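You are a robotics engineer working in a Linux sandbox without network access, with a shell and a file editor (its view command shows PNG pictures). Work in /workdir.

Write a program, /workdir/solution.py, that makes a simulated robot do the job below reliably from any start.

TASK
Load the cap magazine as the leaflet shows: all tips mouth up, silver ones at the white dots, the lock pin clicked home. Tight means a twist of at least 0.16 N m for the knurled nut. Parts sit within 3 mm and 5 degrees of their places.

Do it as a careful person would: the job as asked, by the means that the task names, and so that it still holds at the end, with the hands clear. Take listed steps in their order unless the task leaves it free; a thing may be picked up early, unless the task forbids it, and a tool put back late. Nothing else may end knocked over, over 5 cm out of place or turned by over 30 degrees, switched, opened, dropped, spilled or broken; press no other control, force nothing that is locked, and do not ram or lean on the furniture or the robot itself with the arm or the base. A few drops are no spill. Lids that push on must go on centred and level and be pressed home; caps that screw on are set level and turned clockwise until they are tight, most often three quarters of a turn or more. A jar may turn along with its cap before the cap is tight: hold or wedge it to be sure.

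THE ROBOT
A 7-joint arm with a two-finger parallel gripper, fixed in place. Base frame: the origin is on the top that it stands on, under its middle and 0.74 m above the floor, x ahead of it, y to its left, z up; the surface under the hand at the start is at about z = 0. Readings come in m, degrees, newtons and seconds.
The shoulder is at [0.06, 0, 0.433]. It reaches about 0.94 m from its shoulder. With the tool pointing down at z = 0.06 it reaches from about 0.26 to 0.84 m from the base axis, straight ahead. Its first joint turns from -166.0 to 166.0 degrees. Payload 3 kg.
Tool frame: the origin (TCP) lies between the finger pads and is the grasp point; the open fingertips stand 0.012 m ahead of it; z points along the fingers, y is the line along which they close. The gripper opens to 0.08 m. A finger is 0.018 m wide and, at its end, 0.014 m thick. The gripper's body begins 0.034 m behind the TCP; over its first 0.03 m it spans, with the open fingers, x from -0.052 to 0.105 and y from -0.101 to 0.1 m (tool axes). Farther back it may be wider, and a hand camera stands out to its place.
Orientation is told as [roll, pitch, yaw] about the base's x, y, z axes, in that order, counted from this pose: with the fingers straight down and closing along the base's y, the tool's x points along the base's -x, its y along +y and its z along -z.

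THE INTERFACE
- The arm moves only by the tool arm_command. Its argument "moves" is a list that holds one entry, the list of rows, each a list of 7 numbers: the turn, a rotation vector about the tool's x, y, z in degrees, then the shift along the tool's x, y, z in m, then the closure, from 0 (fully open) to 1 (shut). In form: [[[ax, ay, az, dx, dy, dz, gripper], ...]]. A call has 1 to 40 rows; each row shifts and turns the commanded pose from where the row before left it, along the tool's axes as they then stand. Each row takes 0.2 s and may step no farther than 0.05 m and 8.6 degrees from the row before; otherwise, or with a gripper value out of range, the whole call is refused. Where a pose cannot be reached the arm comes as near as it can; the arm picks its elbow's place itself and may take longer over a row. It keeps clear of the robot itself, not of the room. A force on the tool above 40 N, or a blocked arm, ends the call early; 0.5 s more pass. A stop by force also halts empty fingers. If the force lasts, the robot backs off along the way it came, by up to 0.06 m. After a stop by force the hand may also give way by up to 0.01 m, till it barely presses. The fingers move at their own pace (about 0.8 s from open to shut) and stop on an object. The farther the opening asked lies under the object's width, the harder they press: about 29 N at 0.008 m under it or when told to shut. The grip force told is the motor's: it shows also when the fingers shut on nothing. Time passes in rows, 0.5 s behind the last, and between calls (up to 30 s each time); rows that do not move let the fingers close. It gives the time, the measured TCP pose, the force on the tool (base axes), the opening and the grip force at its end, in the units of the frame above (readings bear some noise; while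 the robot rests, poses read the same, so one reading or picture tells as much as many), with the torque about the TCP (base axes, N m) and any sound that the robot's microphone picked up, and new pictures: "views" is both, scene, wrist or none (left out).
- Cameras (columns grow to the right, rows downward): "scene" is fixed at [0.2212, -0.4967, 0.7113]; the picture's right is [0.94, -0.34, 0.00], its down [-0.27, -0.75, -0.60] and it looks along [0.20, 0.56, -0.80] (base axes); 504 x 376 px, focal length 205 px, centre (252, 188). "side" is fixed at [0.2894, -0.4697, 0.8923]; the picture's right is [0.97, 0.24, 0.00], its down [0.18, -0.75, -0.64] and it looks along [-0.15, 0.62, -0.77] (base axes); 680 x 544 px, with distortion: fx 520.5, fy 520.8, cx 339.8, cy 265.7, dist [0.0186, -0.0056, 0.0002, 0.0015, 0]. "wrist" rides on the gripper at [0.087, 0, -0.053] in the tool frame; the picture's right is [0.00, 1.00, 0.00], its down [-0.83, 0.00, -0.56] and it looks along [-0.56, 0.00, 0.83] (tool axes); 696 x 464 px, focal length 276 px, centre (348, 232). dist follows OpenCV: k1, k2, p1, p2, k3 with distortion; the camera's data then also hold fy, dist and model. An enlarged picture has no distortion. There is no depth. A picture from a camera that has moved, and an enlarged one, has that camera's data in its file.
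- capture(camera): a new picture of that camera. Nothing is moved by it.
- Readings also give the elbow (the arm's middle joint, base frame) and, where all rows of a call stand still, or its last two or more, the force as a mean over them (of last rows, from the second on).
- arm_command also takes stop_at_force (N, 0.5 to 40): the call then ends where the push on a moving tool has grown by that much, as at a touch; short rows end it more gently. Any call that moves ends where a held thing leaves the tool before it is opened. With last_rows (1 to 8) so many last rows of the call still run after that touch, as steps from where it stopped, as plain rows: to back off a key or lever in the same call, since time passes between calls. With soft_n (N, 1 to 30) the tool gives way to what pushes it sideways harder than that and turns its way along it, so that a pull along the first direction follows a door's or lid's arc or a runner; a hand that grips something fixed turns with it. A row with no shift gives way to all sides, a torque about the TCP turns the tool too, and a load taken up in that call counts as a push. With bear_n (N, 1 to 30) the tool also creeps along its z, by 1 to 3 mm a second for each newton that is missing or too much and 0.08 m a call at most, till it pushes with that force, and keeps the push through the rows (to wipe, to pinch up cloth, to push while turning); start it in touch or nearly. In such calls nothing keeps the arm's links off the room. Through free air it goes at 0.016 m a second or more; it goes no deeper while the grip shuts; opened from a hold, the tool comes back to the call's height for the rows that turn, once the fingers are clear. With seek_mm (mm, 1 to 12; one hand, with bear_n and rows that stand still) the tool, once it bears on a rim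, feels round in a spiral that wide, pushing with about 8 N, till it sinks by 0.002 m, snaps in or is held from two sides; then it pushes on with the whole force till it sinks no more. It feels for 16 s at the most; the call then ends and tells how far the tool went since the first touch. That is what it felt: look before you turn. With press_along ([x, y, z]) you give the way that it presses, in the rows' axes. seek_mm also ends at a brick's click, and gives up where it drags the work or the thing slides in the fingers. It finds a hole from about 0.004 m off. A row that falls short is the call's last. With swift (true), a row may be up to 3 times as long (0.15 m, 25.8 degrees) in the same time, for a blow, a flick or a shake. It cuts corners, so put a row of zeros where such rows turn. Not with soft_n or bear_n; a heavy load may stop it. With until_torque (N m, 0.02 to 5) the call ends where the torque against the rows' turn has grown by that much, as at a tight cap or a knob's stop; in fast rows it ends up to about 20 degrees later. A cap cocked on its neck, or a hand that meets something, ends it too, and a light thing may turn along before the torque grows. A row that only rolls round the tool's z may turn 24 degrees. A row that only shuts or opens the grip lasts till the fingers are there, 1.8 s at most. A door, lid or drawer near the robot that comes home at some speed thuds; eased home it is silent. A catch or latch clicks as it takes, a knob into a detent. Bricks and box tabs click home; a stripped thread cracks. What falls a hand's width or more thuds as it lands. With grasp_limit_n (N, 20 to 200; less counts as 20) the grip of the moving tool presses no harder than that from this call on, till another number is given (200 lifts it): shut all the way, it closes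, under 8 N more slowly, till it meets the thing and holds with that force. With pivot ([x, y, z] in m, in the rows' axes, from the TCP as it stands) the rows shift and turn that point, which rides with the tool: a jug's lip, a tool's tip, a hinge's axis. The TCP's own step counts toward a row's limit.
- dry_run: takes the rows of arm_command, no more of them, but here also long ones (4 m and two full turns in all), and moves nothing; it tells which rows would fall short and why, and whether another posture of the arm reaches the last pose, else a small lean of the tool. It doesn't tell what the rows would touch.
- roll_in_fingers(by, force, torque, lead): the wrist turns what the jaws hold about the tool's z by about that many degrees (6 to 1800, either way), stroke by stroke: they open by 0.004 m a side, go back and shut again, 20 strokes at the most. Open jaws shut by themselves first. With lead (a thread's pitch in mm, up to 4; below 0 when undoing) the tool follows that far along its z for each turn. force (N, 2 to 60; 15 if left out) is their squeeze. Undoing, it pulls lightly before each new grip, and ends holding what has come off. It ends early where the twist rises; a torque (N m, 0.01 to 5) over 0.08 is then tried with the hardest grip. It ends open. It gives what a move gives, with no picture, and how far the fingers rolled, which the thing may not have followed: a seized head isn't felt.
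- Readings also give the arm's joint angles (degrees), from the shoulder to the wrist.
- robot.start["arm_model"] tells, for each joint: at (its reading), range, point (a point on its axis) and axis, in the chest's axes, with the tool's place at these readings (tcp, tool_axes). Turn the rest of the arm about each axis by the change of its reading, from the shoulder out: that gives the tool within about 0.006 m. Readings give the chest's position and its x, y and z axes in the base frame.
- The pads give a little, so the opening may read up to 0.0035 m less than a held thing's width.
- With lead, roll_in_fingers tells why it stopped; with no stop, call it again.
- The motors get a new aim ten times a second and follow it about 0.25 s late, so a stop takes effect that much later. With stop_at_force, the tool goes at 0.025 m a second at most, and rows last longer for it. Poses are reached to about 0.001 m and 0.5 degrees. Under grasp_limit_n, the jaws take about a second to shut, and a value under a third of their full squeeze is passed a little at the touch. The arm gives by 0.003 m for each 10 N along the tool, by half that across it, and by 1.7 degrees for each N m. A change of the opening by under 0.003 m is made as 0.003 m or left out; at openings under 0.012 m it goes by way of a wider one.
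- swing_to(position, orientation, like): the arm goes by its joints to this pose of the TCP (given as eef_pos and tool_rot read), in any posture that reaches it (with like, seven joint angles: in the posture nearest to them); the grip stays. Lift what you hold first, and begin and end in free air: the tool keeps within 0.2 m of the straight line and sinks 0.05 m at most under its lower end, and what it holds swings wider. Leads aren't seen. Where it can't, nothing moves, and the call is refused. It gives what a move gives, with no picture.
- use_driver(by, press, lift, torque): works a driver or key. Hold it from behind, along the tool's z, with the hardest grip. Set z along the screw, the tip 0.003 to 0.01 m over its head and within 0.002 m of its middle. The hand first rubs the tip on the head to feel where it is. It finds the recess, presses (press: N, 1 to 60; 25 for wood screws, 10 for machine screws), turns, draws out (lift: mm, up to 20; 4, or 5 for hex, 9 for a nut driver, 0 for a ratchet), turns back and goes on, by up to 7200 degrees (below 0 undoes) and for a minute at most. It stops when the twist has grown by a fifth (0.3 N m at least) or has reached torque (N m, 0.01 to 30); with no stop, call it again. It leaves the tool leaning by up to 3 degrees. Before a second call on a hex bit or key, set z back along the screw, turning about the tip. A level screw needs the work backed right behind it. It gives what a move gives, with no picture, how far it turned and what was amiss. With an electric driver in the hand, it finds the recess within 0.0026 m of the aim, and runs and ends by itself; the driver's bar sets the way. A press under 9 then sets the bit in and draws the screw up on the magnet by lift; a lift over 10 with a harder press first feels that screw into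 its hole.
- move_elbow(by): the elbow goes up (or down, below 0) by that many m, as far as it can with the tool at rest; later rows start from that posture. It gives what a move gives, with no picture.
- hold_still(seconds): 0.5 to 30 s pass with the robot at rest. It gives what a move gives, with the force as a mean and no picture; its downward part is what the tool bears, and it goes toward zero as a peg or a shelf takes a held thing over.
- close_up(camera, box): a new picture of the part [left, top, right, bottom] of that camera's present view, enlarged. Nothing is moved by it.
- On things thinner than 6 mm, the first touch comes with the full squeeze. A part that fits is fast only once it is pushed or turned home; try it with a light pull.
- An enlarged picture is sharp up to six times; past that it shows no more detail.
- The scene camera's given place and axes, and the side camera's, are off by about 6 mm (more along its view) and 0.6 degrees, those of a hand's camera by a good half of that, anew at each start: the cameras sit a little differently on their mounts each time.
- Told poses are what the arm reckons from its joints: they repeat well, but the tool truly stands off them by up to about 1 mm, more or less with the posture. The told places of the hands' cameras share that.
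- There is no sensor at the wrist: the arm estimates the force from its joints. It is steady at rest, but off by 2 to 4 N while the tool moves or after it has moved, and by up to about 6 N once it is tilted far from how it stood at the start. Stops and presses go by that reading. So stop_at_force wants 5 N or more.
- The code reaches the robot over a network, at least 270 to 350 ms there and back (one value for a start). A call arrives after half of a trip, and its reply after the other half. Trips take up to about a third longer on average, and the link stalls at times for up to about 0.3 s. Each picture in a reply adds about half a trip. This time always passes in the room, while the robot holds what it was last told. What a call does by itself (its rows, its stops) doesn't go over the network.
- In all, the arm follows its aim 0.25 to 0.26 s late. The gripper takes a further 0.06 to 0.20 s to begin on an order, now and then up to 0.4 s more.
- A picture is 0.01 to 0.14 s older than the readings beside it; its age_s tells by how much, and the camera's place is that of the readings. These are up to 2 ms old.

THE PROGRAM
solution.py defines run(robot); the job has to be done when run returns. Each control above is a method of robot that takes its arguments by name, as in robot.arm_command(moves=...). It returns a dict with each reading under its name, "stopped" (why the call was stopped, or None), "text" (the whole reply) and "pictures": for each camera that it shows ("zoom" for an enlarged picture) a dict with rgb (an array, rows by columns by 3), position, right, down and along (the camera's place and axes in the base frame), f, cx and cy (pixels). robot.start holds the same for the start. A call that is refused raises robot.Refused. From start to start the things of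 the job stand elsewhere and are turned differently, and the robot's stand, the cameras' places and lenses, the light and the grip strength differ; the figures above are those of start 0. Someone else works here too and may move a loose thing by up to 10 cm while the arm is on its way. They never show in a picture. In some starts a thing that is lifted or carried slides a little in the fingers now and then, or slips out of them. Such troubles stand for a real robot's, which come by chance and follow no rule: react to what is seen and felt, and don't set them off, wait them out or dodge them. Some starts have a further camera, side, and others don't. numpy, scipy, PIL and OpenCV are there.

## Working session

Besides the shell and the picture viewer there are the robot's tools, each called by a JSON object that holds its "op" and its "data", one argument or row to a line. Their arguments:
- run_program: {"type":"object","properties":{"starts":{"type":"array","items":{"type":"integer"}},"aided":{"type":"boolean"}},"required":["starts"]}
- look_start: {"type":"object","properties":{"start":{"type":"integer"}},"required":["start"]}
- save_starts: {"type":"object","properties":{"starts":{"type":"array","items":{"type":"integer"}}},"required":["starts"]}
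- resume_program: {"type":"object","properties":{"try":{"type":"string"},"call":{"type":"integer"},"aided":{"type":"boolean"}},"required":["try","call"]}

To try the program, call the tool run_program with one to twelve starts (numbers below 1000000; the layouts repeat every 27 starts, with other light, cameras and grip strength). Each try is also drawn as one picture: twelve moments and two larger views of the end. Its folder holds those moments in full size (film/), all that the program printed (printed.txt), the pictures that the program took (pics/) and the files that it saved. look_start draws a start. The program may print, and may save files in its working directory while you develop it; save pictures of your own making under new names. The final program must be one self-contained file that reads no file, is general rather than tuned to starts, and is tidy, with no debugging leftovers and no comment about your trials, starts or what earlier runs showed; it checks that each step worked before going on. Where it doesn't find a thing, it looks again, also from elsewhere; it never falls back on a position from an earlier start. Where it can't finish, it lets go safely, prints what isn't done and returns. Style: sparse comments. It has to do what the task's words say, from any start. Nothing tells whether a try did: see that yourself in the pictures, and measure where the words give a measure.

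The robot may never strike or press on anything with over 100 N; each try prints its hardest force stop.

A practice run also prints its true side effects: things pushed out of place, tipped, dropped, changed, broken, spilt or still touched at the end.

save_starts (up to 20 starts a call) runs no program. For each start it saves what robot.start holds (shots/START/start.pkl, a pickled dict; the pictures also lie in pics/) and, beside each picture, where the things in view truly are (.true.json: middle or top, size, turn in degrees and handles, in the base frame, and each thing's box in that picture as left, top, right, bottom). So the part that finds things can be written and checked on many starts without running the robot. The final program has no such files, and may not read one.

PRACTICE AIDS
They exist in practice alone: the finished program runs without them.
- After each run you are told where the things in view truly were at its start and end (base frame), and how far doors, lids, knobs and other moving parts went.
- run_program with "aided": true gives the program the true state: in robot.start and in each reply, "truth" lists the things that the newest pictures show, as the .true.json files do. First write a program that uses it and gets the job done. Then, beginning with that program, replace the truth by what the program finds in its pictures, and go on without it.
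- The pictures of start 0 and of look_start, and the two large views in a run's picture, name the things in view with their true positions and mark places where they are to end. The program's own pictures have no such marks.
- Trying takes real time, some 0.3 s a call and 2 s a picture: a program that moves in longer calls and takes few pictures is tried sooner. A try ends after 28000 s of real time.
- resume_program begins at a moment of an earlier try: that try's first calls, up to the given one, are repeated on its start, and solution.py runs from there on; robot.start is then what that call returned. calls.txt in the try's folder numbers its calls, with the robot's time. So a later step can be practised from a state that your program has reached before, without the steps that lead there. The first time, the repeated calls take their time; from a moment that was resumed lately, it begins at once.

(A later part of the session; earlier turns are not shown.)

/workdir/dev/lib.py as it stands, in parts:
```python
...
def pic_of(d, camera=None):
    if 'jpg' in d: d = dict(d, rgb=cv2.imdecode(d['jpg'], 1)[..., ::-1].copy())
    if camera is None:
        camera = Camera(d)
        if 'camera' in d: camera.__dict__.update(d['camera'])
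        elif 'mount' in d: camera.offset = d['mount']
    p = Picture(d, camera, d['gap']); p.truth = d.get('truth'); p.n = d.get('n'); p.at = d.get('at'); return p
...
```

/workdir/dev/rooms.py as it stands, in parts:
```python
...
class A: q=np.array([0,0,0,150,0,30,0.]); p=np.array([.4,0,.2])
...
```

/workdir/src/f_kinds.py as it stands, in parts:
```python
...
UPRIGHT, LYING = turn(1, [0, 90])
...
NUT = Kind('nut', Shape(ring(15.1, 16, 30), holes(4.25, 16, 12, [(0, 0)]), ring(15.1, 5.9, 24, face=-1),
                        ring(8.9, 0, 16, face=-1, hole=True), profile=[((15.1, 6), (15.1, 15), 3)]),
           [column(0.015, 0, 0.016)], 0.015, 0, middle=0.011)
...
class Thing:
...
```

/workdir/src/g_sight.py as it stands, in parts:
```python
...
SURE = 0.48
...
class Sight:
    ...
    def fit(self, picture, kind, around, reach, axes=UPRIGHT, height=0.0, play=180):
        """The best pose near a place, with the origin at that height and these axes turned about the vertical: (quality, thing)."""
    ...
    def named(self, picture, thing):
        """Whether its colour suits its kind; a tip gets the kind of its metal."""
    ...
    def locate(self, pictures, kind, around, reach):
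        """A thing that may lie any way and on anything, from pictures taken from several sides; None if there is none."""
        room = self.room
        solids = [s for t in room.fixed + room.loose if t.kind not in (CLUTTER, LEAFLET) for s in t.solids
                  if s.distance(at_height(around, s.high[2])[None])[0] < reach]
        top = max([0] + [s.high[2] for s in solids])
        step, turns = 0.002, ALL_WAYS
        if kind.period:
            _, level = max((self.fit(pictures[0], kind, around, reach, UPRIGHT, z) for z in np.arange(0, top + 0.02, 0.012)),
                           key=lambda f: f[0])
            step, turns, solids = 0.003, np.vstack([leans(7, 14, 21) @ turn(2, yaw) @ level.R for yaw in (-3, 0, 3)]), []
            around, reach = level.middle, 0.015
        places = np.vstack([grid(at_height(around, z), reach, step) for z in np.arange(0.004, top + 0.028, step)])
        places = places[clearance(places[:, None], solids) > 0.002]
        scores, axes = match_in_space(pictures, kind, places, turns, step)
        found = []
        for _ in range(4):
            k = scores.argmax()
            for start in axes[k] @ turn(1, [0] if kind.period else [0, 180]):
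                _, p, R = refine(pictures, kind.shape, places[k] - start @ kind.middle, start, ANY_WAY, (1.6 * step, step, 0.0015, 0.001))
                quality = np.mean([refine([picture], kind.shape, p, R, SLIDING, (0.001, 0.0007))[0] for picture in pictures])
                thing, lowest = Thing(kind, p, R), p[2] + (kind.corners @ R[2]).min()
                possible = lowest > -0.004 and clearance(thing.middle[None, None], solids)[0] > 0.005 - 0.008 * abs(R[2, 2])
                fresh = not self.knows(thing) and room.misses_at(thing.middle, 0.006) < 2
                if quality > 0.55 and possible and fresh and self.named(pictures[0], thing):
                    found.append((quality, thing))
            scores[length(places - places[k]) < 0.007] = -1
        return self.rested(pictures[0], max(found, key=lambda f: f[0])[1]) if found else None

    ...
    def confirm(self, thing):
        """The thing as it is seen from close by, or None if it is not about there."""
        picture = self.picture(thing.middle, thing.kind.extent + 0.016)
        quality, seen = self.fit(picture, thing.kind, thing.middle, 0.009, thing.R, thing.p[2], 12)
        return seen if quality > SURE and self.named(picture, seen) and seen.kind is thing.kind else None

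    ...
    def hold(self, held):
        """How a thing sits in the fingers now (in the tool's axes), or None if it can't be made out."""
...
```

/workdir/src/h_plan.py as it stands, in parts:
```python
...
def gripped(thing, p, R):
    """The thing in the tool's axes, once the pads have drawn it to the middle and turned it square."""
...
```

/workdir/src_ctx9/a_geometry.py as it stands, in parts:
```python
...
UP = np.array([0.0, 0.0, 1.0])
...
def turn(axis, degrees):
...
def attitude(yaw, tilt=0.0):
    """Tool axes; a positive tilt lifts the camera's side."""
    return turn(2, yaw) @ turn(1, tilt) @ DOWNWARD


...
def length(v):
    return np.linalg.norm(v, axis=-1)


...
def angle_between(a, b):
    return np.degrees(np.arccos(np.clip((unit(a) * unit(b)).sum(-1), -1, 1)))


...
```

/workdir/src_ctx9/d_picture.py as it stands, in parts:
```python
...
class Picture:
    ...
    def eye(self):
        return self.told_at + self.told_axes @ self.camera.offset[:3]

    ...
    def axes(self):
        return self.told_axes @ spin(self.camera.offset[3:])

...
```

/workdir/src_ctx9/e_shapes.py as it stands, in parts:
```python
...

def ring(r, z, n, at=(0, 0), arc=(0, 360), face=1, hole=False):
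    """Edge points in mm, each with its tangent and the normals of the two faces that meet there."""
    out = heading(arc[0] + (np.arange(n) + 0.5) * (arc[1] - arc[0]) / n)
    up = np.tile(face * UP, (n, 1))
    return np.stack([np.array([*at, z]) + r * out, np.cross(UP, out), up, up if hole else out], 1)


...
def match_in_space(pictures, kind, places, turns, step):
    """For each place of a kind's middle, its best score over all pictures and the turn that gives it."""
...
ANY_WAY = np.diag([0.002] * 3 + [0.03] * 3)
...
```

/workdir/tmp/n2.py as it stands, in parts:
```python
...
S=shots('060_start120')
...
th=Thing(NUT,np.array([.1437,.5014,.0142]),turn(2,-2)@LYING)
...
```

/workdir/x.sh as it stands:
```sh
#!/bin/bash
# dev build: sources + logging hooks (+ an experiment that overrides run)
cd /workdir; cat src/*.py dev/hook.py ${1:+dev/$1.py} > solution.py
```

```bash
cd /workdir && python3 - <<'E'
def sub(f, a, b):
    s = open(f).read(); assert s.count(a) == 1, (f, a, s.count(a)); open(f, 'w').write(s.replace(a, b))
sub('src/g_sight.py', """            k = scores.argmax()
            for start in axes[k] @ turn(1, [0] if kind.period else [0, 180]):
                _, p, R = refine(pictures, kind.shape, places[k] - start @ kind.middle, start, ANY_WAY, (1.6 * step, step, 0.0015, 0.001))
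""", """            k = scores.argmax()
            near, starts = length(places - places[k]) < 0.007, [(places[k], axes[k])]
            if not kind.period:
                second, crosswise = match_in_space(pictures, kind, places[near], turns[abs(turns[:, :, 2] @ axes[k][:, 2]) < 0.8], step)
                starts.append((places[near][second.argmax()], crosswise[second.argmax()]))
                starts += [(middle, R @ turn(1, 180)) for middle, R in starts]
            for middle, R in starts:
                _, p, R = refine(pictures, kind.shape, middle - R @ kind.middle, R, ANY_WAY, (1.6 * step, step, 0.0015, 0.001))
""")
sub('src/g_sight.py', """            scores[length(places - places[k]) < 0.007] = -1
""", """            scores[near] = -1
""")
sub('src/e_shapes.py', '''def ring(r, z, n, at=(0, 0), arc=(0, 360), face=1, hole=False):
    """Edge points in mm, each with its tangent and the normals of the two faces that meet there."""''',
'''def ring(r, z, n, at=(0, 0), arc=(0, 360), face=1, hidden=0):
    """Edge points in mm, each with its tangent and two normals: it shows from the side of either; hidden narrows the view from aside."""''') if False else None
E
grep -n "def ring" -A6 src/*.py; cat > tmp/n4.py <<'E'
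exec(open('/workdir/tmp/n2.py').read().split('for name,sh')[0])
for name,sh in (('old',old),('new',new)):
  NUT.shape=sh
  for ns,c,r in sets:
    pics=[pic_of(S[min(S,key=lambda k:abs(k-n))]) for n in ns]
    t0=time.time(); t=s.locate(pics,NUT,np.array(c),r)
    print(name,[p.n for p in pics],None if t is None else ((t.p*1000).round(1),t.R[:,2].round(2)),round(time.time()-t0,1))
  p=pic_of(S[1341]); print(s.fit(p,NUT,th.middle,.009,th.R,th.p[2],12)[0])
  for n in (886,937,1355,1357,1364):
    p=pic_of(S[n]); s.picture=lambda *a:p; s.arm=A; A.R=np.eye(3)
    held=Thing(NUT,np.zeros(3),turn(1,{886:180,937:26}.get(n,-44 )));  
    if n>1000: held=gripped(th,np.array([.1578,.5012,.0166]),attitude(-2,46))
    elif n==886: held=gripped(Thing(NUT,np.zeros(3),UPRIGHT),np.array([0,0,.0178]),attitude(0,0))
    else: continue
    Q=[]; _r=refine
    def refine(*a): r=_r(*a); Q.append(round(r[0],2)); return r
    seen=s.hold(held); refine=_r; print('  hold',n,Q,(seen.middle*1000).round(1),angle_between(seen.R[:,2],-UP).round(1))
E
timeout 550 python3 -u tmp/n4.py
```

```text
src/e_shapes.py:3:def ring(r, z, n, at=(0, 0), arc=(0, 360), face=1, hole=False):
src/e_shapes.py-4-    """Edge points in mm, each with its tangent and the normals of the two faces that meet there."""
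src/e_shapes.py-5-    out = heading(arc[0] + (np.arange(n) + 0.5) * (arc[1] - arc[0]) / n)
src/e_shapes.py-6-    up = np.tile(face * UP, (n, 1))
src/e_shapes.py-7-    return np.stack([np.array([*at, z]) + r * out, np.cross(UP, out), up, up if hole else out], 1)
src/e_shapes.py-8-
src/e_shapes.py-9-
old [1076, 1079, 1082] (array([143.7, 501.3,  13.9]), array([ 1.  , -0.05, -0.01])) 3.2
old [1085, 1088, 1091] (array([143.5, 501.2,  13.9]), array([ 1.  , -0.04, -0.02])) 7.8
old [1330, 1333, 1336] (array([143.7, 501.4,  14.2]), array([ 1.  , -0.03, -0.  ])) 3.1
old [910, 914, 918] (array([257.4, 713.9,  16.1]), array([-0.02, -0.02, -1.  ])) 2.8
old [969, 972, 975] (array([122.6, 496.8,  16.2]), array([-0.02,  0.01, -1.  ])) 2.7
0.4817304628258633
  hold 886 [np.float64(0.92), np.float64(0.92)] [-0.3  0.   6.7] 1.6
  hold 1355 [np.float64(0.42), np.float64(0.49)] [0.2 0.  2.9] 41.3
  hold 1357 [np.float64(0.43), np.float64(0.57)] [0.2 0.1 2.9] 41.3
  hold 1364 [np.float64(0.57), np.float64(0.46)] [0.3 0.  4.1] 45.1
new [1076, 1079, 1082] (array([143.8, 501.3,  13.9]), array([ 1.  , -0.04, -0.02])) 2.9
new [1085, 1088, 1091] (array([143.6, 501.2,  13.9]), array([ 1.  , -0.04, -0.03])) 6.9
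new [1330, 1333, 1336] (array([143.8, 501.4,  14.1]), array([ 1.  , -0.03, -0.  ])) 2.6
new [910, 914, 918] (array([257.4, 713.9,  16.1]), array([-0.02, -0.02, -1.  ])) 3.0
new [969, 972, 975] (array([122.6, 496.8,  16.2]), array([-0.02,  0.01, -1.  ])) 3.4
0.5064802994872328
  hold 886 [np.float64(0.92), np.float64(0.92)] [-0.3  0.   6.7] 1.6
  hold 1355 [np.float64(0.47), np.float64(0.57)] [ 0.3 -0.1  2.2] 36.6
  hold 1357 [np.float64(0.44), np.float64(0.59)] [0.2 0.  2.5] 37.4
  hold 1364 [np.float64(0.51), np.float64(0.53)] [0.3 0.1 4.1] 45.1
```

```bash
cd /workdir && python3 - <<'E'
def sub(f, a, b):
    s = open(f).read(); assert s.count(a) == 1, (f, a, s.count(a)); open(f, 'w').write(s.replace(a, b))
sub('src/g_sight.py', """        return seen if quality > SURE and self.named(picture, seen) and seen.kind is thing.kind else None""",
"""        sure = quality > (0.4 if thing.kind is NUT else SURE)
        return seen if sure and self.named(picture, seen) and seen.kind is thing.kind else None""")
E
for r in 120 123 126; do echo == $r; grep -B14 -A14 "is not seen in its place" runs/060_start$r/log.txt | cut -c1-200; done
```

```text
== 120
  come[349] to [539.8, 40.2, 15.2] yaw44 tilt46 cost53 way [0.0, 0.0, 35.0] q [-32.  68.  52. 100. -63.  97.   7.]
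  fit[354] silver tip pitch90 q0.57 [524.4, 25.6, 8.0] yaw44.4 tint [ 0.29  0.48 -0.02] | silver tip d1.9 yaw-46.0 tilt90 z-0.001
  hold[368] silver tip moved [0.1, -0.0, -0.1] turned [ 0.  -0.1 -0. ] now [0.3, -0.0, 11.0] q0.62/0.60 gap 14.4
  come[368] to [222.6, 305.8, 55.6] yaw-50 tilt-44 cost46 way [0.0, 0.0, 35.0] q [  65.   24.    9.  143.  -50.   55. -191.]
drift[374] t529.3 real328 wheel[274.4, 299.9, 26.0]
  fit[375] wheel pitch0 q0.71 [273.6, 300.1, 26.0] yaw-90.1 tint [-0.52  0.47 -0.03] | pocket wheel d1.4 yaw-90.0 tilt0 z0.026
  -> [-0.9, 0.4, 0.1] q0.71
  hold[378] silver tip moved [0.0, 0.0, 0.0] turned [0.  0.1 0. ] now [0.3, 0.0, 11.1] q0.67/0.55 gap 14.4
sink[385] t542.0 real333 [220.8, 306.5, 55.8]   0.003
  -> True
let_go[387] t546.3 real335 
seated[389] t549.7 real336 silver tip[226.4, 300.4, 26.1]
  fit[390] tip pitch0 q0.46 [228.6, 296.8, 26.1] yaw0.0 tint [-0.73  0.35 -0.02] | silver tip d3.6 yaw-52.0 tilt10 z0.025
  -> NOT SEEN q0.46
  TROUBLE in install[391]: the silver tip is not seen in its place
take_stock[391] t551.8 real337
inspect[393] t554.3 real337
drift[398] t564.7 real340 wheel[274.4, 299.9, 26.0]
  fit[399] wheel pitch0 q0.83 [273.8, 299.7, 26.0] yaw-90.3 tint [-0.62  0.47 -0.04] | pocket wheel d1.3 yaw-90.0 tilt0 z0.026
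  -> [-0.6, -0.1, 0.7] q0.82
seated[399] t564.7 real341 silver tip[288.7, 255.1, 26.0]
  fit[400] tip pitch0 q0.92 [287.9, 254.5, 26.0] yaw0.0 tint [0.2  0.42 0.01] | silver tip d1.2 yaw100.0 tilt0 z0.026
  -> [287.9, 254.5, 26.0] yaw0.0 q0.92
seated[400] t564.7 real341 silver tip[312.5, 327.3, 26.0]
  fit[401] tip pitch0 q0.85 [311.8, 327.3, 26.0] yaw0.0 tint [-0.13  0.59 -0.07] | silver tip d1.2 yaw80.0 tilt0 z0.026
  -> [311.8, 327.3, 26.0] yaw0.0 q0.85
seated[401] t564.7 real342 silver tip[289.1, 344.5, 26.0]
  fit[402] tip pitch0 q0.83 [288.6, 345.0, 26.0] yaw0.0 tint [ 0.44  0.41 -0.01] | silver tip d0.4 yaw173.0 tilt0 z0.026
  -> [288.6, 345.0, 26.0] yaw0.0 q0.83
== 123
  come[473] to [158.7, 538.3, 15.2] yaw-220 tilt46 cost37 way [0.0, 0.0, 35.0] q [ 91.  51.  -1.  97. -35.  69. -26.]
  fit[478] copper tip pitch90 q0.88 [174.4, 525.5, 8.0] yaw139.2 tint [-0.29  1.48 -0.04] | copper tip d1.8 yaw-130.0 tilt90 z-0.002
  hold[492] copper tip moved [-0.0, -0.0, -0.5] turned [ 0.   0.2 -0. ] now [0.7, -0.0, 10.4] q0.67/0.55 gap 14.5
  come[492] to [266.5, 251.3, 55.6] yaw-210 tilt-44 cost73 way [0.0, 0.0, 35.0] q [ -33.   40.   55.  155.    4.   29. -131.]
drift[497] t729.2 real443 wheel[275.2, 299.4, 26.0]
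  fit[498] wheel pitch0 q0.59 [275.1, 298.8, 26.0] yaw-89.6 tint [-1.09  0.74 -0.06] | pocket wheel d1.2 yaw-90.0 tilt0 z0.026
  -> [0.1, -0.9, 0.3] q0.61
  hold[501] copper tip moved [-0.0, 0.0, 0.1] turned [0.  0.1 0. ] now [0.7, -0.0, 10.5] q0.64/0.59 gap 14.5
sink[508] t741.9 real455 [267.5, 250.3, 55.5]   0.003
  -> True
let_go[510] t746.2 real457 
seated[512] t749.0 real458 copper tip[261.1, 253.7, 26.3]
  fit[513] tip pitch0 q0.47 [262.9, 252.4, 26.3] yaw0.0 tint [-1.49  1.5  -0.07] | copper tip d2.5 yaw-101.0 tilt9 z0.025
  -> NOT SEEN q0.47
  TROUBLE in install[514]: the copper tip is not seen in its place
take_stock[514] t751.1 real459
inspect[516] t753.8 real460
drift[519] t760.9 real462 wheel[275.2, 299.4, 26.0]
  fit[520] wheel pitch0 q0.79 [275.3, 299.3, 26.0] yaw-89.6 tint [-0.63  0.51 -0.04] | pocket wheel d0.7 yaw-90.0 tilt0 z0.026
  -> [0.1, 0.1, 1.5] q0.71
seated[520] t760.9 real463 silver tip[290.0, 254.8, 26.0]
  fit[521] tip pitch0 q0.89 [290.4, 254.5, 26.0] yaw0.0 tint [ 0.29  0.36 -0.01] | silver tip d0.7 yaw11.0 tilt0 z0.026
  -> [290.4, 254.5, 26.0] yaw0.0 q0.89
seated[521] t760.9 real464 silver tip[313.0, 327.3, 26.0]
  fit[522] tip pitch0 q0.91 [313.6, 327.1, 26.0] yaw0.0 tint [-0.07  0.49 -0.06] | silver tip d0.6 yaw113.0 tilt0 z0.026
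  -> [313.6, 327.1, 26.0] yaw0.0 q0.91
seated[522] t760.9 real465 silver tip[289.4, 344.2, 26.0]
  fit[523] tip pitch0 q0.93 [290.1, 344.1, 26.0] yaw0.0 tint [ 0.29  0.43 -0.02] | silver tip d0.2 yaw169.0 tilt0 z0.026
  -> [290.1, 344.1, 26.0] yaw0.0 q0.93
== 126
  swing split 1
  REFUSED swing_to it found no way there; nothing moved
  swing split 1
  swing split 1
drift[207] t319.5 real197 wheel[275.3, 249.8, 26.0]
  fit[208] wheel pitch0 q0.69 [275.6, 250.5, 26.0] yaw-89.6 tint [-0.7   0.44 -0.05] | pocket wheel d0.8 yaw-90.0 tilt0 z0.026
  -> [0.2, 0.7, -0.3] q0.69
  hold[211] silver tip moved [-0.3, 0.0, 0.4] turned [ 0.   1.5 -0. ] now [4.7, -0.2, 12.3] q0.74/0.76 gap 14.7
sink[213] t327.0 real202 [229.5, 250.0, 56.1]   0.003
  -> True
let_go[215] t331.5 real204 
seated[217] t334.4 real204 silver tip[228.5, 250.2, 25.7]
  fit[218] tip pitch0 q0.30 [228.8, 248.7, 25.7] yaw0.0 tint [ 0.36  0.49 -0.05] | silver tip d1.5 yaw-91.0 tilt0 z0.026
  -> NOT SEEN q0.30
  TROUBLE in install[219]: the silver tip is not seen in its place
take_stock[219] t336.6 real206
inspect[221] t339.4 real206
drift[224] t346.9 real208 wheel[275.3, 249.8, 26.0]
  fit[225] wheel pitch0 q0.86 [275.1, 250.1, 26.0] yaw-89.6 tint [-0.53  0.48 -0.03] | pocket wheel d0.2 yaw-90.0 tilt0 z0.026
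  -> [-0.2, 0.3, 0.9] q0.85
seated[225] t346.9 real209 silver tip[290.2, 205.2, 26.0]
  fit[226] tip pitch0 q0.90 [289.8, 204.9, 26.0] yaw0.0 tint [ 0.16  0.42 -0.  ] | silver tip d0.8 yaw-175.0 tilt0 z0.026
  -> [289.8, 204.9, 26.0] yaw0.0 q0.90
seated[226] t346.9 real210 silver tip[313.1, 277.7, 26.0]
  fit[227] tip pitch0 q0.82 [313.6, 278.0, 26.0] yaw0.0 tint [ 0.24  0.44 -0.01] | silver tip d0.6 yaw-10.0 tilt0 z0.026
  -> [313.6, 278.0, 26.0] yaw0.0 q0.82
seated[227] t346.9 real210 silver tip[289.5, 294.6, 26.0]
  fit[228] tip pitch0 q0.80 [289.3, 295.0, 26.0] yaw0.0 tint [ 0.47  0.42 -0.01] | silver tip d0.3 yaw9.0 tilt0 z0.026
  -> [289.3, 295.0, 26.0] yaw0.0 q0.80
```

```bash
cd /workdir && ./x.sh && python3 -c "import ast;ast.parse(open('solution.py').read())"; du -sh runs; df -h . | tail -1
```

```text
15G	runs
/dev/vda        252G   17G   65G  21% /
```

{"op": "run_program", "data": {
  "starts": [132,133,134,135,136,137,138,139,140,141,142,143],
  "aided": true
}}

```text
start 132: the program ran to its end; ended at 1305 s after 780 calls; force stops 0; side effects: none; picture: runs/061_start132/film.png
truly, at the start (base frame, m): pocket wheel middle [0.221, 0.562, 0.013], turned -156.0 degrees; copper tip middle [0.059, 0.596, 0.012], turned 69.0 degrees; copper tip middle [0.058, 0.733, 0.012], turned 163.0 degrees; copper tip middle [0.346, 0.632, 0.012], turned 174.0 degrees; copper tip middle [0.144, 0.746, 0.012], turned 90.0 degrees; copper tip middle [0.463, 0.611, 0.012], turned -55.0 degrees; copper tip middle [0.212, 0.787, 0.012], turned 66.0 degrees; silver tip middle [0.26, 0.008, 0.012], turned 40.0 degrees; silver tip middle [0.24, 0.1, 0.016], turned -90.0 degrees; silver tip middle [0.436, 0.083, 0.012], turned 22.0 degrees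; silver tip middle [0.365, 0.144, 0.012], turned 87.0 degrees; drum cover middle [0.212, 0.211, 0.009], turned -157.0 degrees; knurled nut middle [0.383, 0.551, 0.008], turned -169.0 degrees; lock pin middle [0.38, 0.297, 0.008], turned 25.0 degrees; pin block middle [0.36, 0.23, 0.011], turned -90.0 degrees
truly, at the end (base frame, m): pocket wheel middle [0.275, 0.4, 0.039], turned -90.0 degrees; copper tip middle [0.313, 0.372, 0.038], turned -161.0 degrees; copper tip middle [0.26, 0.444, 0.038], turned 52.0 degrees; copper tip middle [0.322, 0.4, 0.038], turned -115.0 degrees; copper tip middle [0.237, 0.427, 0.038], turned -19.0 degrees; copper tip middle [0.26, 0.354, 0.038], turned 125.0 degrees; copper tip middle [0.237, 0.371, 0.038], turned 67.0 degrees; silver tip middle [0.228, 0.399, 0.038], turned 20.0 degrees; silver tip middle [0.289, 0.444, 0.038], turned -178.0 degrees; silver tip middle [0.289, 0.355, 0.038], turned 127.0 degrees; drum cover middle [0.275, 0.386, 0.06], turned -90.0 degrees; knurled nut middle [0.275, 0.4, 0.077], turned -159.0 degrees; lock pin middle [0.275, 0.32, 0.054], turned 29.0 degrees; pin block middle [0.36, 0.23, 0.011], turned -90.0 degrees; leaflet middle [0.555, 0.336, 0.133], turned -80.0 degrees; coated tip block middle [0.26, 0.08, 0.008], turned -90.0 degrees

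start 133: the program ran to its end; ended at 1221 s after 760 calls; force stops 0; side effects: none; picture: runs/061_start133/film.png
truly, at the start (base frame, m): pocket wheel middle [0.551, -0.003, 0.013], turned -133.0 degrees; copper tip middle [0.505, 0.18, 0.016], turned -132.0 degrees; copper tip middle [0.351, 0.273, 0.012], turned -119.0 degrees; copper tip middle [0.535, 0.153, 0.016], turned -132.0 degrees; copper tip middle [0.561, 0.183, 0.016], turned -132.0 degrees; copper tip middle [0.565, 0.127, 0.016], turned -132.0 degrees; copper tip middle [0.69, 0.188, 0.012], turned 136.0 degrees; silver tip middle [0.033, -0.352, 0.012], turned -138.0 degrees; silver tip middle [0.006, -0.207, 0.016], turned -118.0 degrees; silver tip middle [0.084, -0.316, 0.012], turned 167.0 degrees; silver tip middle [0.096, -0.26, 0.012], turned 113.0 degrees; drum cover middle [0.171, -0.164, 0.009], turned 155.0 degrees; knurled nut middle [0.466, 0.094, 0.008], turned -78.0 degrees; lock pin middle [0.401, -0.247, 0.008], turned -97.0 degrees; leaflet middle [0.55, -0.3, 0.133], turned -133.0 degrees; pin block middle [0.276, -0.233, 0.011], turned -135.0 degrees
truly, at the end (base frame, m): pocket wheel middle [0.336, -0.053, 0.039], turned -135.0 degrees; copper tip middle [0.369, -0.087, 0.038], turned 118.0 degrees; copper tip middle [0.29, -0.046, 0.038], turned -70.0 degrees; copper tip middle [0.357, -0.012, 0.038], turned 50.0 degrees; copper tip middle [0.328, -0.007, 0.038], turned -20.0 degrees; copper tip middle [0.344, -0.1, 0.038], turned 0.0 degrees; copper tip middle [0.295, -0.075, 0.038], turned -15.0 degrees; silver tip middle [0.314, -0.096, 0.038], turned 33.0 degrees; silver tip middle [0.303, -0.02, 0.038], turned -147.0 degrees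; silver tip middle [0.383, -0.061, 0.038], turned -156.0 degrees; drum cover middle [0.326, -0.063, 0.06], turned -135.0 degrees; knurled nut middle [0.336, -0.053, 0.077], turned 159.0 degrees; lock pin middle [0.279, -0.11, 0.054], turned -58.0 degrees; pin block middle [0.276, -0.233, 0.011], turned -135.0 degrees; leaflet middle [0.55, -0.3, 0.133], turned -133.0 degrees; coated tip block middle [0.014, -0.234, 0.008], turned -118.0 degrees

start 134: the program ran to its end; ended at 1199 s after 689 calls; force stops 0; side effects: none; picture: runs/061_start134/film.png
truly, at the start (base frame, m): pocket wheel middle [0.096, 0.481, 0.013], turned -34.0 degrees; copper tip middle [0.248, 0.521, 0.012], turned -109.0 degrees; copper tip middle [0.059, 0.597, 0.012], turned -141.0 degrees; copper tip middle [0.273, 0.605, 0.016], turned -94.0 degrees; copper tip middle [0.255, 0.692, 0.012], turned 42.0 degrees; copper tip middle [0.286, 0.485, 0.012], turned -65.0 degrees; copper tip middle [0.309, 0.691, 0.012], turned -115.0 degrees; silver tip middle [0.177, -0.105, 0.012], turned 163.0 degrees; silver tip middle [0.24, 0.0, 0.016], turned -90.0 degrees; silver tip middle [0.279, -0.065, 0.012], turned -44.0 degrees; silver tip middle [0.28, 0.0, 0.016], turned -90.0 degrees; drum cover middle [0.237, 0.105, 0.009], turned -160.0 degrees; knurled nut middle [0.506, 0.511, 0.008], turned 120.0 degrees; lock pin middle [0.39, 0.343, 0.008], turned -108.0 degrees; leaflet middle [0.582, 0.203, 0.133], turned -94.0 degrees; pin block middle [0.36, 0.13, 0.011], turned -90.0 degrees
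truly, at the end (base frame, m): pocket wheel middle [0.275, 0.3, 0.039], turned -90.0 degrees; copper tip middle [0.322, 0.299, 0.038], turned 150.0 degrees; copper tip middle [0.261, 0.344, 0.038], turned -131.0 degrees; copper tip middle [0.237, 0.328, 0.038], turned 156.0 degrees; copper tip middle [0.237, 0.272, 0.038], turned 42.0 degrees; copper tip middle [0.313, 0.271, 0.038], turned 75.0 degrees; copper tip middle [0.26, 0.255, 0.038], turned -45.0 degrees; silver tip middle [0.228, 0.3, 0.038], turned -25.0 degrees; silver tip middle [0.313, 0.327, 0.038], turned 100.0 degrees; silver tip middle [0.29, 0.345, 0.038], turned -24.0 degrees; silver tip middle [0.289, 0.255, 0.038], turned -11.0 degrees; drum cover middle [0.275, 0.286, 0.06], turned -90.0 degrees; knurled nut middle [0.275, 0.3, 0.077], turned 124.0 degrees; lock pin middle [0.275, 0.22, 0.054], turned -10.0 degrees; pin block middle [0.36, 0.13, 0.011], turned -90.0 degrees; coated tip block middle [0.26, -0.02, 0.008], turned -90.0 degrees

start 135: the program ran to its end; ended at 1445 s after 863 calls; force stops 0; side effects: none; picture: runs/061_start135/film.png
truly, at the start (base frame, m): pocket wheel middle [0.132, 0.306, 0.013], turned -45.0 degrees; copper tip middle [0.204, 0.45, 0.012], turned 34.0 degrees; copper tip middle [0.319, 0.648, 0.012], turned -71.0 degrees; copper tip middle [0.264, 0.512, 0.016], turned -94.0 degrees; copper tip middle [0.266, 0.552, 0.016], turned -94.0 degrees; copper tip middle [0.303, 0.509, 0.016], turned -94.0 degrees; copper tip middle [0.215, 0.664, 0.012], turned 104.0 degrees; silver tip middle [0.158, -0.121, 0.012], turned 87.0 degrees; silver tip middle [0.113, -0.149, 0.012], turned 6.0 degrees; silver tip middle [0.224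, -0.204, 0.012], turned 5.0 degrees; silver tip middle [0.419, -0.07, 0.012], turned -32.0 degrees; drum cover middle [0.237, 0.005, 0.009], turned -160.0 degrees; knurled nut middle [0.466, 0.049, 0.008], turned 4.0 degrees; lock pin middle [0.375, 0.044, 0.008], turned 65.0 degrees; copper tip block middle [0.265, 0.532, 0.008], turned -94.0 degrees; leaflet middle [0.523, 0.333, 0.133], turned -71.0 degrees
truly, at the end (base frame, m): pocket wheel middle [0.275, 0.2, 0.039], turned -88.0 degrees; copper tip middle [0.314, 0.173, 0.038], turned -16.0 degrees; copper tip middle [0.262, 0.154, 0.038], turned 21.0 degrees; copper tip middle [0.322, 0.201, 0.038], turned 146.0 degrees; copper tip middle [0.237, 0.226, 0.038], turned 127.0 degrees; copper tip middle [0.259, 0.244, 0.038], turned -123.0 degrees; copper tip middle [0.238, 0.171, 0.038], turned -145.0 degrees; silver tip middle [0.288, 0.245, 0.038], turned -153.0 degrees; silver tip middle [0.228, 0.198, 0.038], turned 156.0 degrees; silver tip middle [0.312, 0.228, 0.038], turned 55.0 degrees; silver tip middle [0.291, 0.155, 0.038], turned 48.0 degrees; drum cover middle [0.275, 0.186, 0.06], turned -90.0 degrees; knurled nut middle [0.275, 0.2, 0.077], turned 144.0 degrees; lock pin middle [0.275, 0.12, 0.054], turned 36.0 degrees; pin block middle [0.361, -0.001, 0.011], turned -75.0 degrees; coated tip block middle [0.26, -0.12, 0.008], turned -90.0 degrees

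start 136: the program ran to its end; ended at 1226 s after 718 calls; force stops 0; side effects: none; picture: runs/061_start136/film.png
truly, at the start (base frame, m): pocket wheel middle [0.405, 0.374, 0.013], turned 170.0 degrees; copper tip middle [0.559, 0.486, 0.012], turned -95.0 degrees; copper tip middle [0.485, 0.487, 0.012], turned 52.0 degrees; copper tip middle [0.573, 0.352, 0.012], turned -121.0 degrees; copper tip middle [0.744, 0.39, 0.016], turned -171.0 degrees; copper tip middle [0.583, 0.416, 0.012], turned -8.0 degrees; copper tip middle [0.75, 0.351, 0.016], turned -171.0 degrees; silver tip middle [0.16, -0.073, 0.012], turned 50.0 degrees; silver tip middle [0.208, -0.028, 0.016], turned -124.0 degrees; silver tip middle [0.246, -0.25, 0.012], turned -111.0 degrees; silver tip middle [0.242, -0.05, 0.016], turned -124.0 degrees; drum cover middle [0.298, 0.071, 0.009], turned 150.0 degrees; knurled nut middle [0.665, 0.25, 0.008], turned -55.0 degrees; lock pin middle [0.373, -0.102, 0.008], turned -104.0 degrees
truly, at the end (base frame, m): pocket wheel middle [0.477, 0.16, 0.039], turned -135.0 degrees; copper tip middle [0.47, 0.206, 0.038], turned -46.0 degrees; copper tip middle [0.511, 0.127, 0.038], turned 102.0 degrees; copper tip middle [0.485, 0.113, 0.038], turned -161.0 degrees; copper tip middle [0.435, 0.138, 0.038], turned 89.0 degrees; copper tip middle [0.498, 0.202, 0.038], turned 22.0 degrees; copper tip middle [0.431, 0.167, 0.038], turned 78.0 degrees; silver tip middle [0.444, 0.192, 0.038], turned 131.0 degrees; silver tip middle [0.519, 0.182, 0.038], turned -55.0 degrees; silver tip middle [0.456, 0.118, 0.038], turned -51.0 degrees; silver tip middle [0.524, 0.153, 0.038], turned -154.0 degrees; drum cover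 middle [0.467, 0.15, 0.06], turned -135.0 degrees; knurled nut middle [0.477, 0.159, 0.077], turned -61.0 degrees; lock pin middle [0.421, 0.103, 0.055], turned -41.0 degrees; pin block middle [0.417, -0.021, 0.011], turned -135.0 degrees; leaflet middle [0.671, -0.069, 0.133], turned -124.0 degrees

start 137: the program ran to its end; ended at 1576 s after 937 calls; force stops 0; side effects: none; picture: runs/061_start137/film.png
truly, at the start (base frame, m): pocket wheel middle [0.317, 0.459, 0.013], turned -29.0 degrees; copper tip middle [0.116, 0.525, 0.012], turned 22.0 degrees; copper tip middle [0.311, 0.79, 0.012], turned 56.0 degrees; copper tip middle [0.26, 0.6, 0.016], turned -90.0 degrees; copper tip middle [0.321, 0.673, 0.012], turned -55.0 degrees; copper tip middle [0.388, 0.62, 0.012], turned -59.0 degrees; copper tip middle [0.321, 0.724, 0.012], turned 123.0 degrees; silver tip middle [0.251, -0.144, 0.012], turned 155.0 degrees; silver tip middle [0.32, -0.047, 0.012], turned -122.0 degrees; silver tip middle [0.366, 0.006, 0.012], turned -102.0 degrees; drum cover middle [0.237, 0.105, 0.009], turned -160.0 degrees; knurled nut middle [0.488, 0.537, 0.008], turned 36.0 degrees; lock pin middle [0.39, 0.204, 0.008], turned 56.0 degrees; copper tip block middle [0.26, 0.62, 0.008], turned -90.0 degrees
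truly, at the end (base frame, m): pocket wheel middle [0.275, 0.3, 0.039], turned -91.0 degrees; copper tip middle [0.312, 0.271, 0.038], turned -1.0 degrees; copper tip middle [0.236, 0.273, 0.038], turned 56.0 degrees; copper tip middle [0.322, 0.298, 0.038], turned -52.0 degrees; copper tip middle [0.238, 0.328, 0.038], turned -84.0 degrees; copper tip middle [0.262, 0.345, 0.038], turned -20.0 degrees; copper tip middle [0.259, 0.255, 0.038], turned -63.0 degrees; silver tip middle [0.314, 0.326, 0.038], turned 1.0 degrees; silver tip middle [0.228, 0.301, 0.038], turned -35.0 degrees; silver tip middle [0.291, 0.344, 0.038], turned 118.0 degrees; silver tip middle [0.288, 0.254, 0.038], turned 8.0 degrees; drum cover middle [0.275, 0.286, 0.06], turned -90.0 degrees; knurled nut middle [0.275, 0.3, 0.077], turned 35.0 degrees; lock pin middle [0.275, 0.22, 0.055], turned -23.0 degrees; pin block middle [0.36, 0.13, 0.011], turned -90.0 degrees; leaflet middle [0.534, 0.187, 0.133], turned -94.0 degrees

start 138: the program ran to its end; ended at 1614 s after 1050 calls; force stops 0; side effects: none; picture: runs/061_start138/film.png
truly, at the start (base frame, m): pocket wheel middle [0.569, 0.406, 0.013], turned 50.0 degrees; copper tip middle [0.722, 0.404, 0.016], turned -139.0 degrees; copper tip middle [0.69, 0.457, 0.012], turned -96.0 degrees; copper tip middle [0.749, 0.373, 0.016], turned -139.0 degrees; copper tip middle [0.779, 0.4, 0.016], turned -139.0 degrees; copper tip middle [0.684, 0.265, 0.012], turned 40.0 degrees; copper tip middle [0.795, 0.294, 0.012], turned -135.0 degrees; silver tip middle [0.237, -0.175, 0.012], turned 33.0 degrees; silver tip middle [0.254, 0.014, 0.016], turned -140.0 degrees; silver tip middle [0.337,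 -0.137, 0.012], turned -169.0 degrees; silver tip middle [0.28, -0.017, 0.016], turned -140.0 degrees; drum cover middle [0.383, 0.054, 0.009], turned 151.0 degrees; knurled nut middle [0.721, 0.306, 0.008], turned 118.0 degrees; lock pin middle [0.522, -0.103, 0.008], turned 51.0 degrees; pin block middle [0.488, -0.021, 0.011], turned -135.0 degrees; coated tip block middle [0.252, -0.015, 0.008], turned -140.0 degrees
truly, at the end (base frame, m): pocket wheel middle [0.548, 0.159, 0.039], turned -133.0 degrees; copper tip middle [0.582, 0.127, 0.038], turned -56.0 degrees; copper tip middle [0.568, 0.202, 0.038], turned 155.0 degrees; copper tip middle [0.539, 0.205, 0.038], turned -128.0 degrees; copper tip middle [0.501, 0.165, 0.038], turned -128.0 degrees; copper tip middle [0.556, 0.113, 0.038], turned 20.0 degrees; copper tip middle [0.507, 0.136, 0.038], turned 106.0 degrees; silver tip middle [0.589, 0.182, 0.038], turned -106.0 degrees; silver tip middle [0.513, 0.191, 0.038], turned 55.0 degrees; silver tip middle [0.527, 0.117, 0.038], turned -90.0 degrees; silver tip middle [0.594, 0.153, 0.038], turned 86.0 degrees; drum cover middle [0.538, 0.149, 0.06], turned -135.0 degrees; knurled nut middle [0.548, 0.159, 0.077], turned 107.0 degrees; lock pin middle [0.491, 0.103, 0.054], turned -54.0 degrees; pin block middle [0.488, -0.021, 0.011], turned -135.0 degrees; coated tip block middle [0.251, -0.015, 0.008], turned -140.0 degrees

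start 139: the program ran to its end; ended at 1344 s after 735 calls; force stops 0; side effects: none; picture: runs/061_start139/film.png
truly, at the start (base frame, m): pocket wheel middle [0.515, 0.301, 0.013], turned 117.0 degrees; copper tip middle [0.56, 0.414, 0.012], turned -113.0 degrees; copper tip middle [0.636, 0.337, 0.012], turned 40.0 degrees; copper tip middle [0.662, 0.265, 0.012], turned 112.0 degrees; copper tip middle [0.733, 0.188, 0.016], turned -159.0 degrees; copper tip middle [0.71, 0.137, 0.016], turned -159.0 degrees; copper tip middle [0.759, 0.266, 0.012], turned 161.0 degrees; silver tip middle [0.204, -0.041, 0.012], turned 69.0 degrees; silver tip middle [0.24, -0.099, 0.016], turned -135.0 degrees; silver tip middle [0.225, -0.237, 0.012], turned 132.0 degrees; silver tip middle [0.269, -0.127, 0.016], turned -135.0 degrees; drum cover middle [0.267, 0.044, 0.009], turned 129.0 degrees; knurled nut middle [0.651, 0.498, 0.008], turned -160.0 degrees; lock pin middle [0.521, -0.091, 0.008], turned 160.0 degrees; pin block middle [0.417, -0.092, 0.011], turned -135.0 degrees; copper tip block middle [0.714, 0.181, 0.008], turned -159.0 degrees
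truly, at the end (base frame, m): pocket wheel middle [0.478, 0.088, 0.039], turned -136.0 degrees; copper tip middle [0.5, 0.13, 0.038], turned -103.0 degrees; copper tip middle [0.472, 0.135, 0.038], turned 108.0 degrees; copper tip middle [0.51, 0.054, 0.038], turned 172.0 degrees; copper tip middle [0.431, 0.097, 0.038], turned -129.0 degrees; copper tip middle [0.484, 0.042, 0.038], turned 171.0 degrees; copper tip middle [0.435, 0.068, 0.038], turned 70.0 degrees; silver tip middle [0.445, 0.122, 0.038], turned -139.0 degrees; silver tip middle [0.52, 0.109, 0.038], turned -95.0 degrees; silver tip middle [0.455, 0.047, 0.038], turned 132.0 degrees; silver tip middle [0.524, 0.08, 0.038], turned 66.0 degrees; drum cover middle [0.468, 0.079, 0.06], turned -135.0 degrees; knurled nut middle [0.477, 0.089, 0.077], turned 175.0 degrees; lock pin middle [0.421, 0.032, 0.054], turned -55.0 degrees; pin block middle [0.417, -0.092, 0.011], turned -135.0 degrees; coated tip block middle [0.24, -0.127, 0.008], turned -135.0 degrees

start 140: the program ran to its end; ended at 1287 s after 750 calls; force stops 0; side effects: none; picture: runs/061_start140/film.png
truly, at the start (base frame, m): pocket wheel middle [0.29, 0.481, 0.013], turned -147.0 degrees; copper tip middle [0.14, 0.566, 0.012], turned 143.0 degrees; copper tip middle [0.074, 0.606, 0.012], turned -144.0 degrees; copper tip middle [0.26, 0.6, 0.016], turned -90.0 degrees; copper tip middle [0.424, 0.534, 0.012], turned 68.0 degrees; copper tip middle [0.428, 0.603, 0.012], turned 46.0 degrees; copper tip middle [0.491, 0.576, 0.012], turned -66.0 degrees; silver tip middle [0.174, -0.01, 0.012], turned 104.0 degrees; silver tip middle [0.322, -0.016, 0.012], turned -92.0 degrees; silver tip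 middle [0.364, -0.041, 0.012], turned 74.0 degrees; silver tip middle [0.421, -0.003, 0.012], turned 74.0 degrees; drum cover middle [0.237, 0.105, 0.009], turned -160.0 degrees; knurled nut middle [0.383, 0.314, 0.008], turned -29.0 degrees; lock pin middle [0.361, 0.069, 0.008], turned 82.0 degrees; leaflet middle [0.558, 0.248, 0.133], turned -96.0 degrees; pin block middle [0.36, 0.13, 0.011], turned -90.0 degrees
truly, at the end (base frame, m): pocket wheel middle [0.275, 0.3, 0.039], turned -89.0 degrees; copper tip middle [0.314, 0.272, 0.038], turned -99.0 degrees; copper tip middle [0.237, 0.327, 0.038], turned -104.0 degrees; copper tip middle [0.261, 0.344, 0.038], turned 162.0 degrees; copper tip middle [0.322, 0.3, 0.038], turned 129.0 degrees; copper tip middle [0.238, 0.272, 0.038], turned 81.0 degrees; copper tip middle [0.262, 0.255, 0.038], turned -135.0 degrees; silver tip middle [0.228, 0.3, 0.038], turned -127.0 degrees; silver tip middle [0.29, 0.344, 0.038], turned 9.0 degrees; silver tip middle [0.313, 0.327, 0.038], turned 116.0 degrees; silver tip middle [0.29, 0.255, 0.038], turned 154.0 degrees; drum cover middle [0.275, 0.286, 0.06], turned -90.0 degrees; knurled nut middle [0.275, 0.3, 0.077], turned -17.0 degrees; lock pin middle [0.275, 0.22, 0.054], turned -8.0 degrees; pin block middle [0.36, 0.13, 0.011], turned -90.0 degrees; leaflet middle [0.558, 0.248, 0.133], turned -96.0 degrees

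start 141: the program ran to its end; ended at 1547 s after 930 calls; force stops 0; side effects: none; picture: runs/061_start141/film.png
truly, at the start (base frame, m): pocket wheel middle [0.036, 0.325, 0.013], turned -84.0 degrees; copper tip middle [0.046, 0.509, 0.012], turned -120.0 degrees; copper tip middle [0.086, 0.57, 0.012], turned -16.0 degrees; copper tip middle [0.198, 0.526, 0.012], turned 131.0 degrees; copper tip middle [0.225, 0.706, 0.012], turned 174.0 degrees; copper tip middle [0.373, 0.591, 0.016], turned -74.0 degrees; copper tip middle [0.426, 0.615, 0.012], turned 105.0 degrees; silver tip middle [0.373, 0.008, 0.012], turned 119.0 degrees; silver tip middle [0.2, -0.036, 0.016], turned -87.0 degrees; drum cover middle [0.235, 0.105, 0.009], turned -162.0 degrees; knurled nut middle [0.423, 0.24, 0.008], turned 167.0 degrees; lock pin middle [0.385, 0.187, 0.008], turned -129.0 degrees; leaflet middle [0.579, 0.325, 0.133], turned -87.0 degrees; pin block middle [0.36, 0.13, 0.011], turned -90.0 degrees
truly, at the end (base frame, m): pocket wheel middle [0.275, 0.3, 0.039], turned -92.0 degrees; copper tip middle [0.322, 0.298, 0.038], turned -71.0 degrees; copper tip middle [0.262, 0.345, 0.038], turned -177.0 degrees; copper tip middle [0.312, 0.271, 0.038], turned 79.0 degrees; copper tip middle [0.259, 0.255, 0.038], turned -136.0 degrees; copper tip middle [0.238, 0.329, 0.038], turned -14.0 degrees; copper tip middle [0.236, 0.273, 0.038], turned 106.0 degrees; silver tip middle [0.228, 0.301, 0.038], turned 27.0 degrees; silver tip middle [0.288, 0.255, 0.038], turned -151.0 degrees; silver tip middle [0.314, 0.326, 0.038], turned -27.0 degrees; drum cover middle [0.275, 0.286, 0.06], turned -90.0 degrees; knurled nut middle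 [0.275, 0.3, 0.077], turned 71.0 degrees; lock pin middle [0.275, 0.22, 0.054], turned 144.0 degrees; pin block middle [0.36, 0.13, 0.011], turned -90.0 degrees; leaflet middle [0.579, 0.325, 0.133], turned -87.0 degrees; coated tip block middle [0.181, -0.057, 0.008], turned -87.0 degrees

start 142: the program ran to its end; ended at 1179 s after 702 calls; force stops 0; side effects: none; picture: runs/061_start142/film.png
truly, at the start (base frame, m): pocket wheel middle [0.411, 0.338, 0.013], turned -165.0 degrees; copper tip middle [0.656, 0.191, 0.016], turned -170.0 degrees; copper tip middle [0.796, 0.288, 0.012], turned -114.0 degrees; copper tip middle [0.663, 0.152, 0.016], turned -170.0 degrees; copper tip middle [0.844, 0.296, 0.012], turned -55.0 degrees; copper tip middle [0.584, 0.217, 0.012], turned -160.0 degrees; copper tip middle [0.779, 0.188, 0.012], turned -30.0 degrees; silver tip middle [0.291, -0.207, 0.012], turned -57.0 degrees; silver tip middle [0.24, -0.099, 0.016], turned -135.0 degrees; silver tip middle [0.244, -0.291, 0.012], turned -110.0 degrees; silver tip middle [0.386, -0.213, 0.012], turned -82.0 degrees; drum cover middle [0.313, -0.022, 0.009], turned 155.0 degrees; knurled nut middle [0.616, 0.358, 0.008], turned -14.0 degrees; lock pin middle [0.494, -0.121, 0.008], turned 12.0 degrees; leaflet middle [0.67, -0.188, 0.133], turned -134.0 degrees; pin block middle [0.417, -0.092, 0.011], turned -135.0 degrees
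truly, at the end (base frame, m): pocket wheel middle [0.477, 0.088, 0.039], turned -134.0 degrees; copper tip middle [0.498, 0.131, 0.038], turned -121.0 degrees; copper tip middle [0.431, 0.095, 0.038], turned -104.0 degrees; copper tip middle [0.511, 0.055, 0.038], turned -90.0 degrees; copper tip middle [0.436, 0.066, 0.038], turned 34.0 degrees; copper tip middle [0.485, 0.042, 0.038], turned 159.0 degrees; copper tip middle [0.47, 0.135, 0.038], turned 43.0 degrees; silver tip middle [0.519, 0.11, 0.038], turned 54.0 degrees; silver tip middle [0.444, 0.122, 0.038], turned -165.0 degrees; silver tip middle [0.524, 0.081, 0.038], turned -101.0 degrees; silver tip middle [0.456, 0.047, 0.038], turned -43.0 degrees; drum cover middle [0.467, 0.079, 0.06], turned -135.0 degrees; knurled nut middle [0.477, 0.088, 0.077], turned -18.0 degrees; lock pin middle [0.421, 0.032, 0.054], turned -55.0 degrees; pin block middle [0.417, -0.092, 0.011], turned -135.0 degrees; coated tip block middle [0.24, -0.127, 0.008], turned -135.0 degrees

start 143: the program ran to its end; ended at 1271 s after 742 calls; force stops 0; side effects: none; picture: runs/061_start143/film.png
truly, at the start (base frame, m): pocket wheel middle [0.116, 0.371, 0.013], turned -36.0 degrees; copper tip middle [0.09, 0.506, 0.012], turned 175.0 degrees; copper tip middle [0.17, 0.491, 0.012], turned -105.0 degrees; copper tip middle [0.274, 0.496, 0.016], turned -93.0 degrees; copper tip middle [0.138, 0.622, 0.012], turned -138.0 degrees; copper tip middle [0.314, 0.494, 0.016], turned -93.0 degrees; copper tip middle [0.316, 0.534, 0.016], turned -93.0 degrees; silver tip middle [0.276, -0.176, 0.012], turned -86.0 degrees; silver tip middle [0.159, -0.105, 0.012], turned -133.0 degrees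; silver tip middle [0.376, -0.182, 0.012], turned 31.0 degrees; silver tip middle [0.372, -0.087, 0.012], turned -79.0 degrees; drum cover middle [0.218, 0.008, 0.009], turned -159.0 degrees; knurled nut middle [0.395, 0.515, 0.008], turned 53.0 degrees; lock pin middle [0.408, 0.12, 0.008], turned -126.0 degrees; leaflet middle [0.565, 0.129, 0.133], turned -95.0 degrees; copper tip block middle [0.275, 0.516, 0.008], turned -93.0 degrees
truly, at the end (base frame, m): pocket wheel middle [0.275, 0.2, 0.039], turned -88.0 degrees; copper tip middle [0.237, 0.227, 0.038], turned -119.0 degrees; copper tip middle [0.26, 0.245, 0.038], turned -114.0 degrees; copper tip middle [0.323, 0.201, 0.038], turned 177.0 degrees; copper tip middle [0.262, 0.155, 0.038], turned -47.0 degrees; copper tip middle [0.314, 0.173, 0.038], turned 40.0 degrees; copper tip middle [0.238, 0.172, 0.038], turned -77.0 degrees; silver tip middle [0.289, 0.245, 0.038], turned 114.0 degrees; silver tip middle [0.229, 0.199, 0.038], turned -53.0 degrees; silver tip middle [0.291, 0.156, 0.038], turned 151.0 degrees; silver tip middle [0.313, 0.228, 0.038], turned -22.0 degrees; drum cover middle [0.275, 0.186, 0.06], turned -90.0 degrees; knurled nut middle [0.275, 0.2, 0.077], turned -40.0 degrees; lock pin middle [0.275, 0.12, 0.054], turned -32.0 degrees; pin block middle [0.36, 0.03, 0.011], turned -90.0 degrees; leaflet middle [0.565, 0.129, 0.133], turned -95.0 degrees
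```

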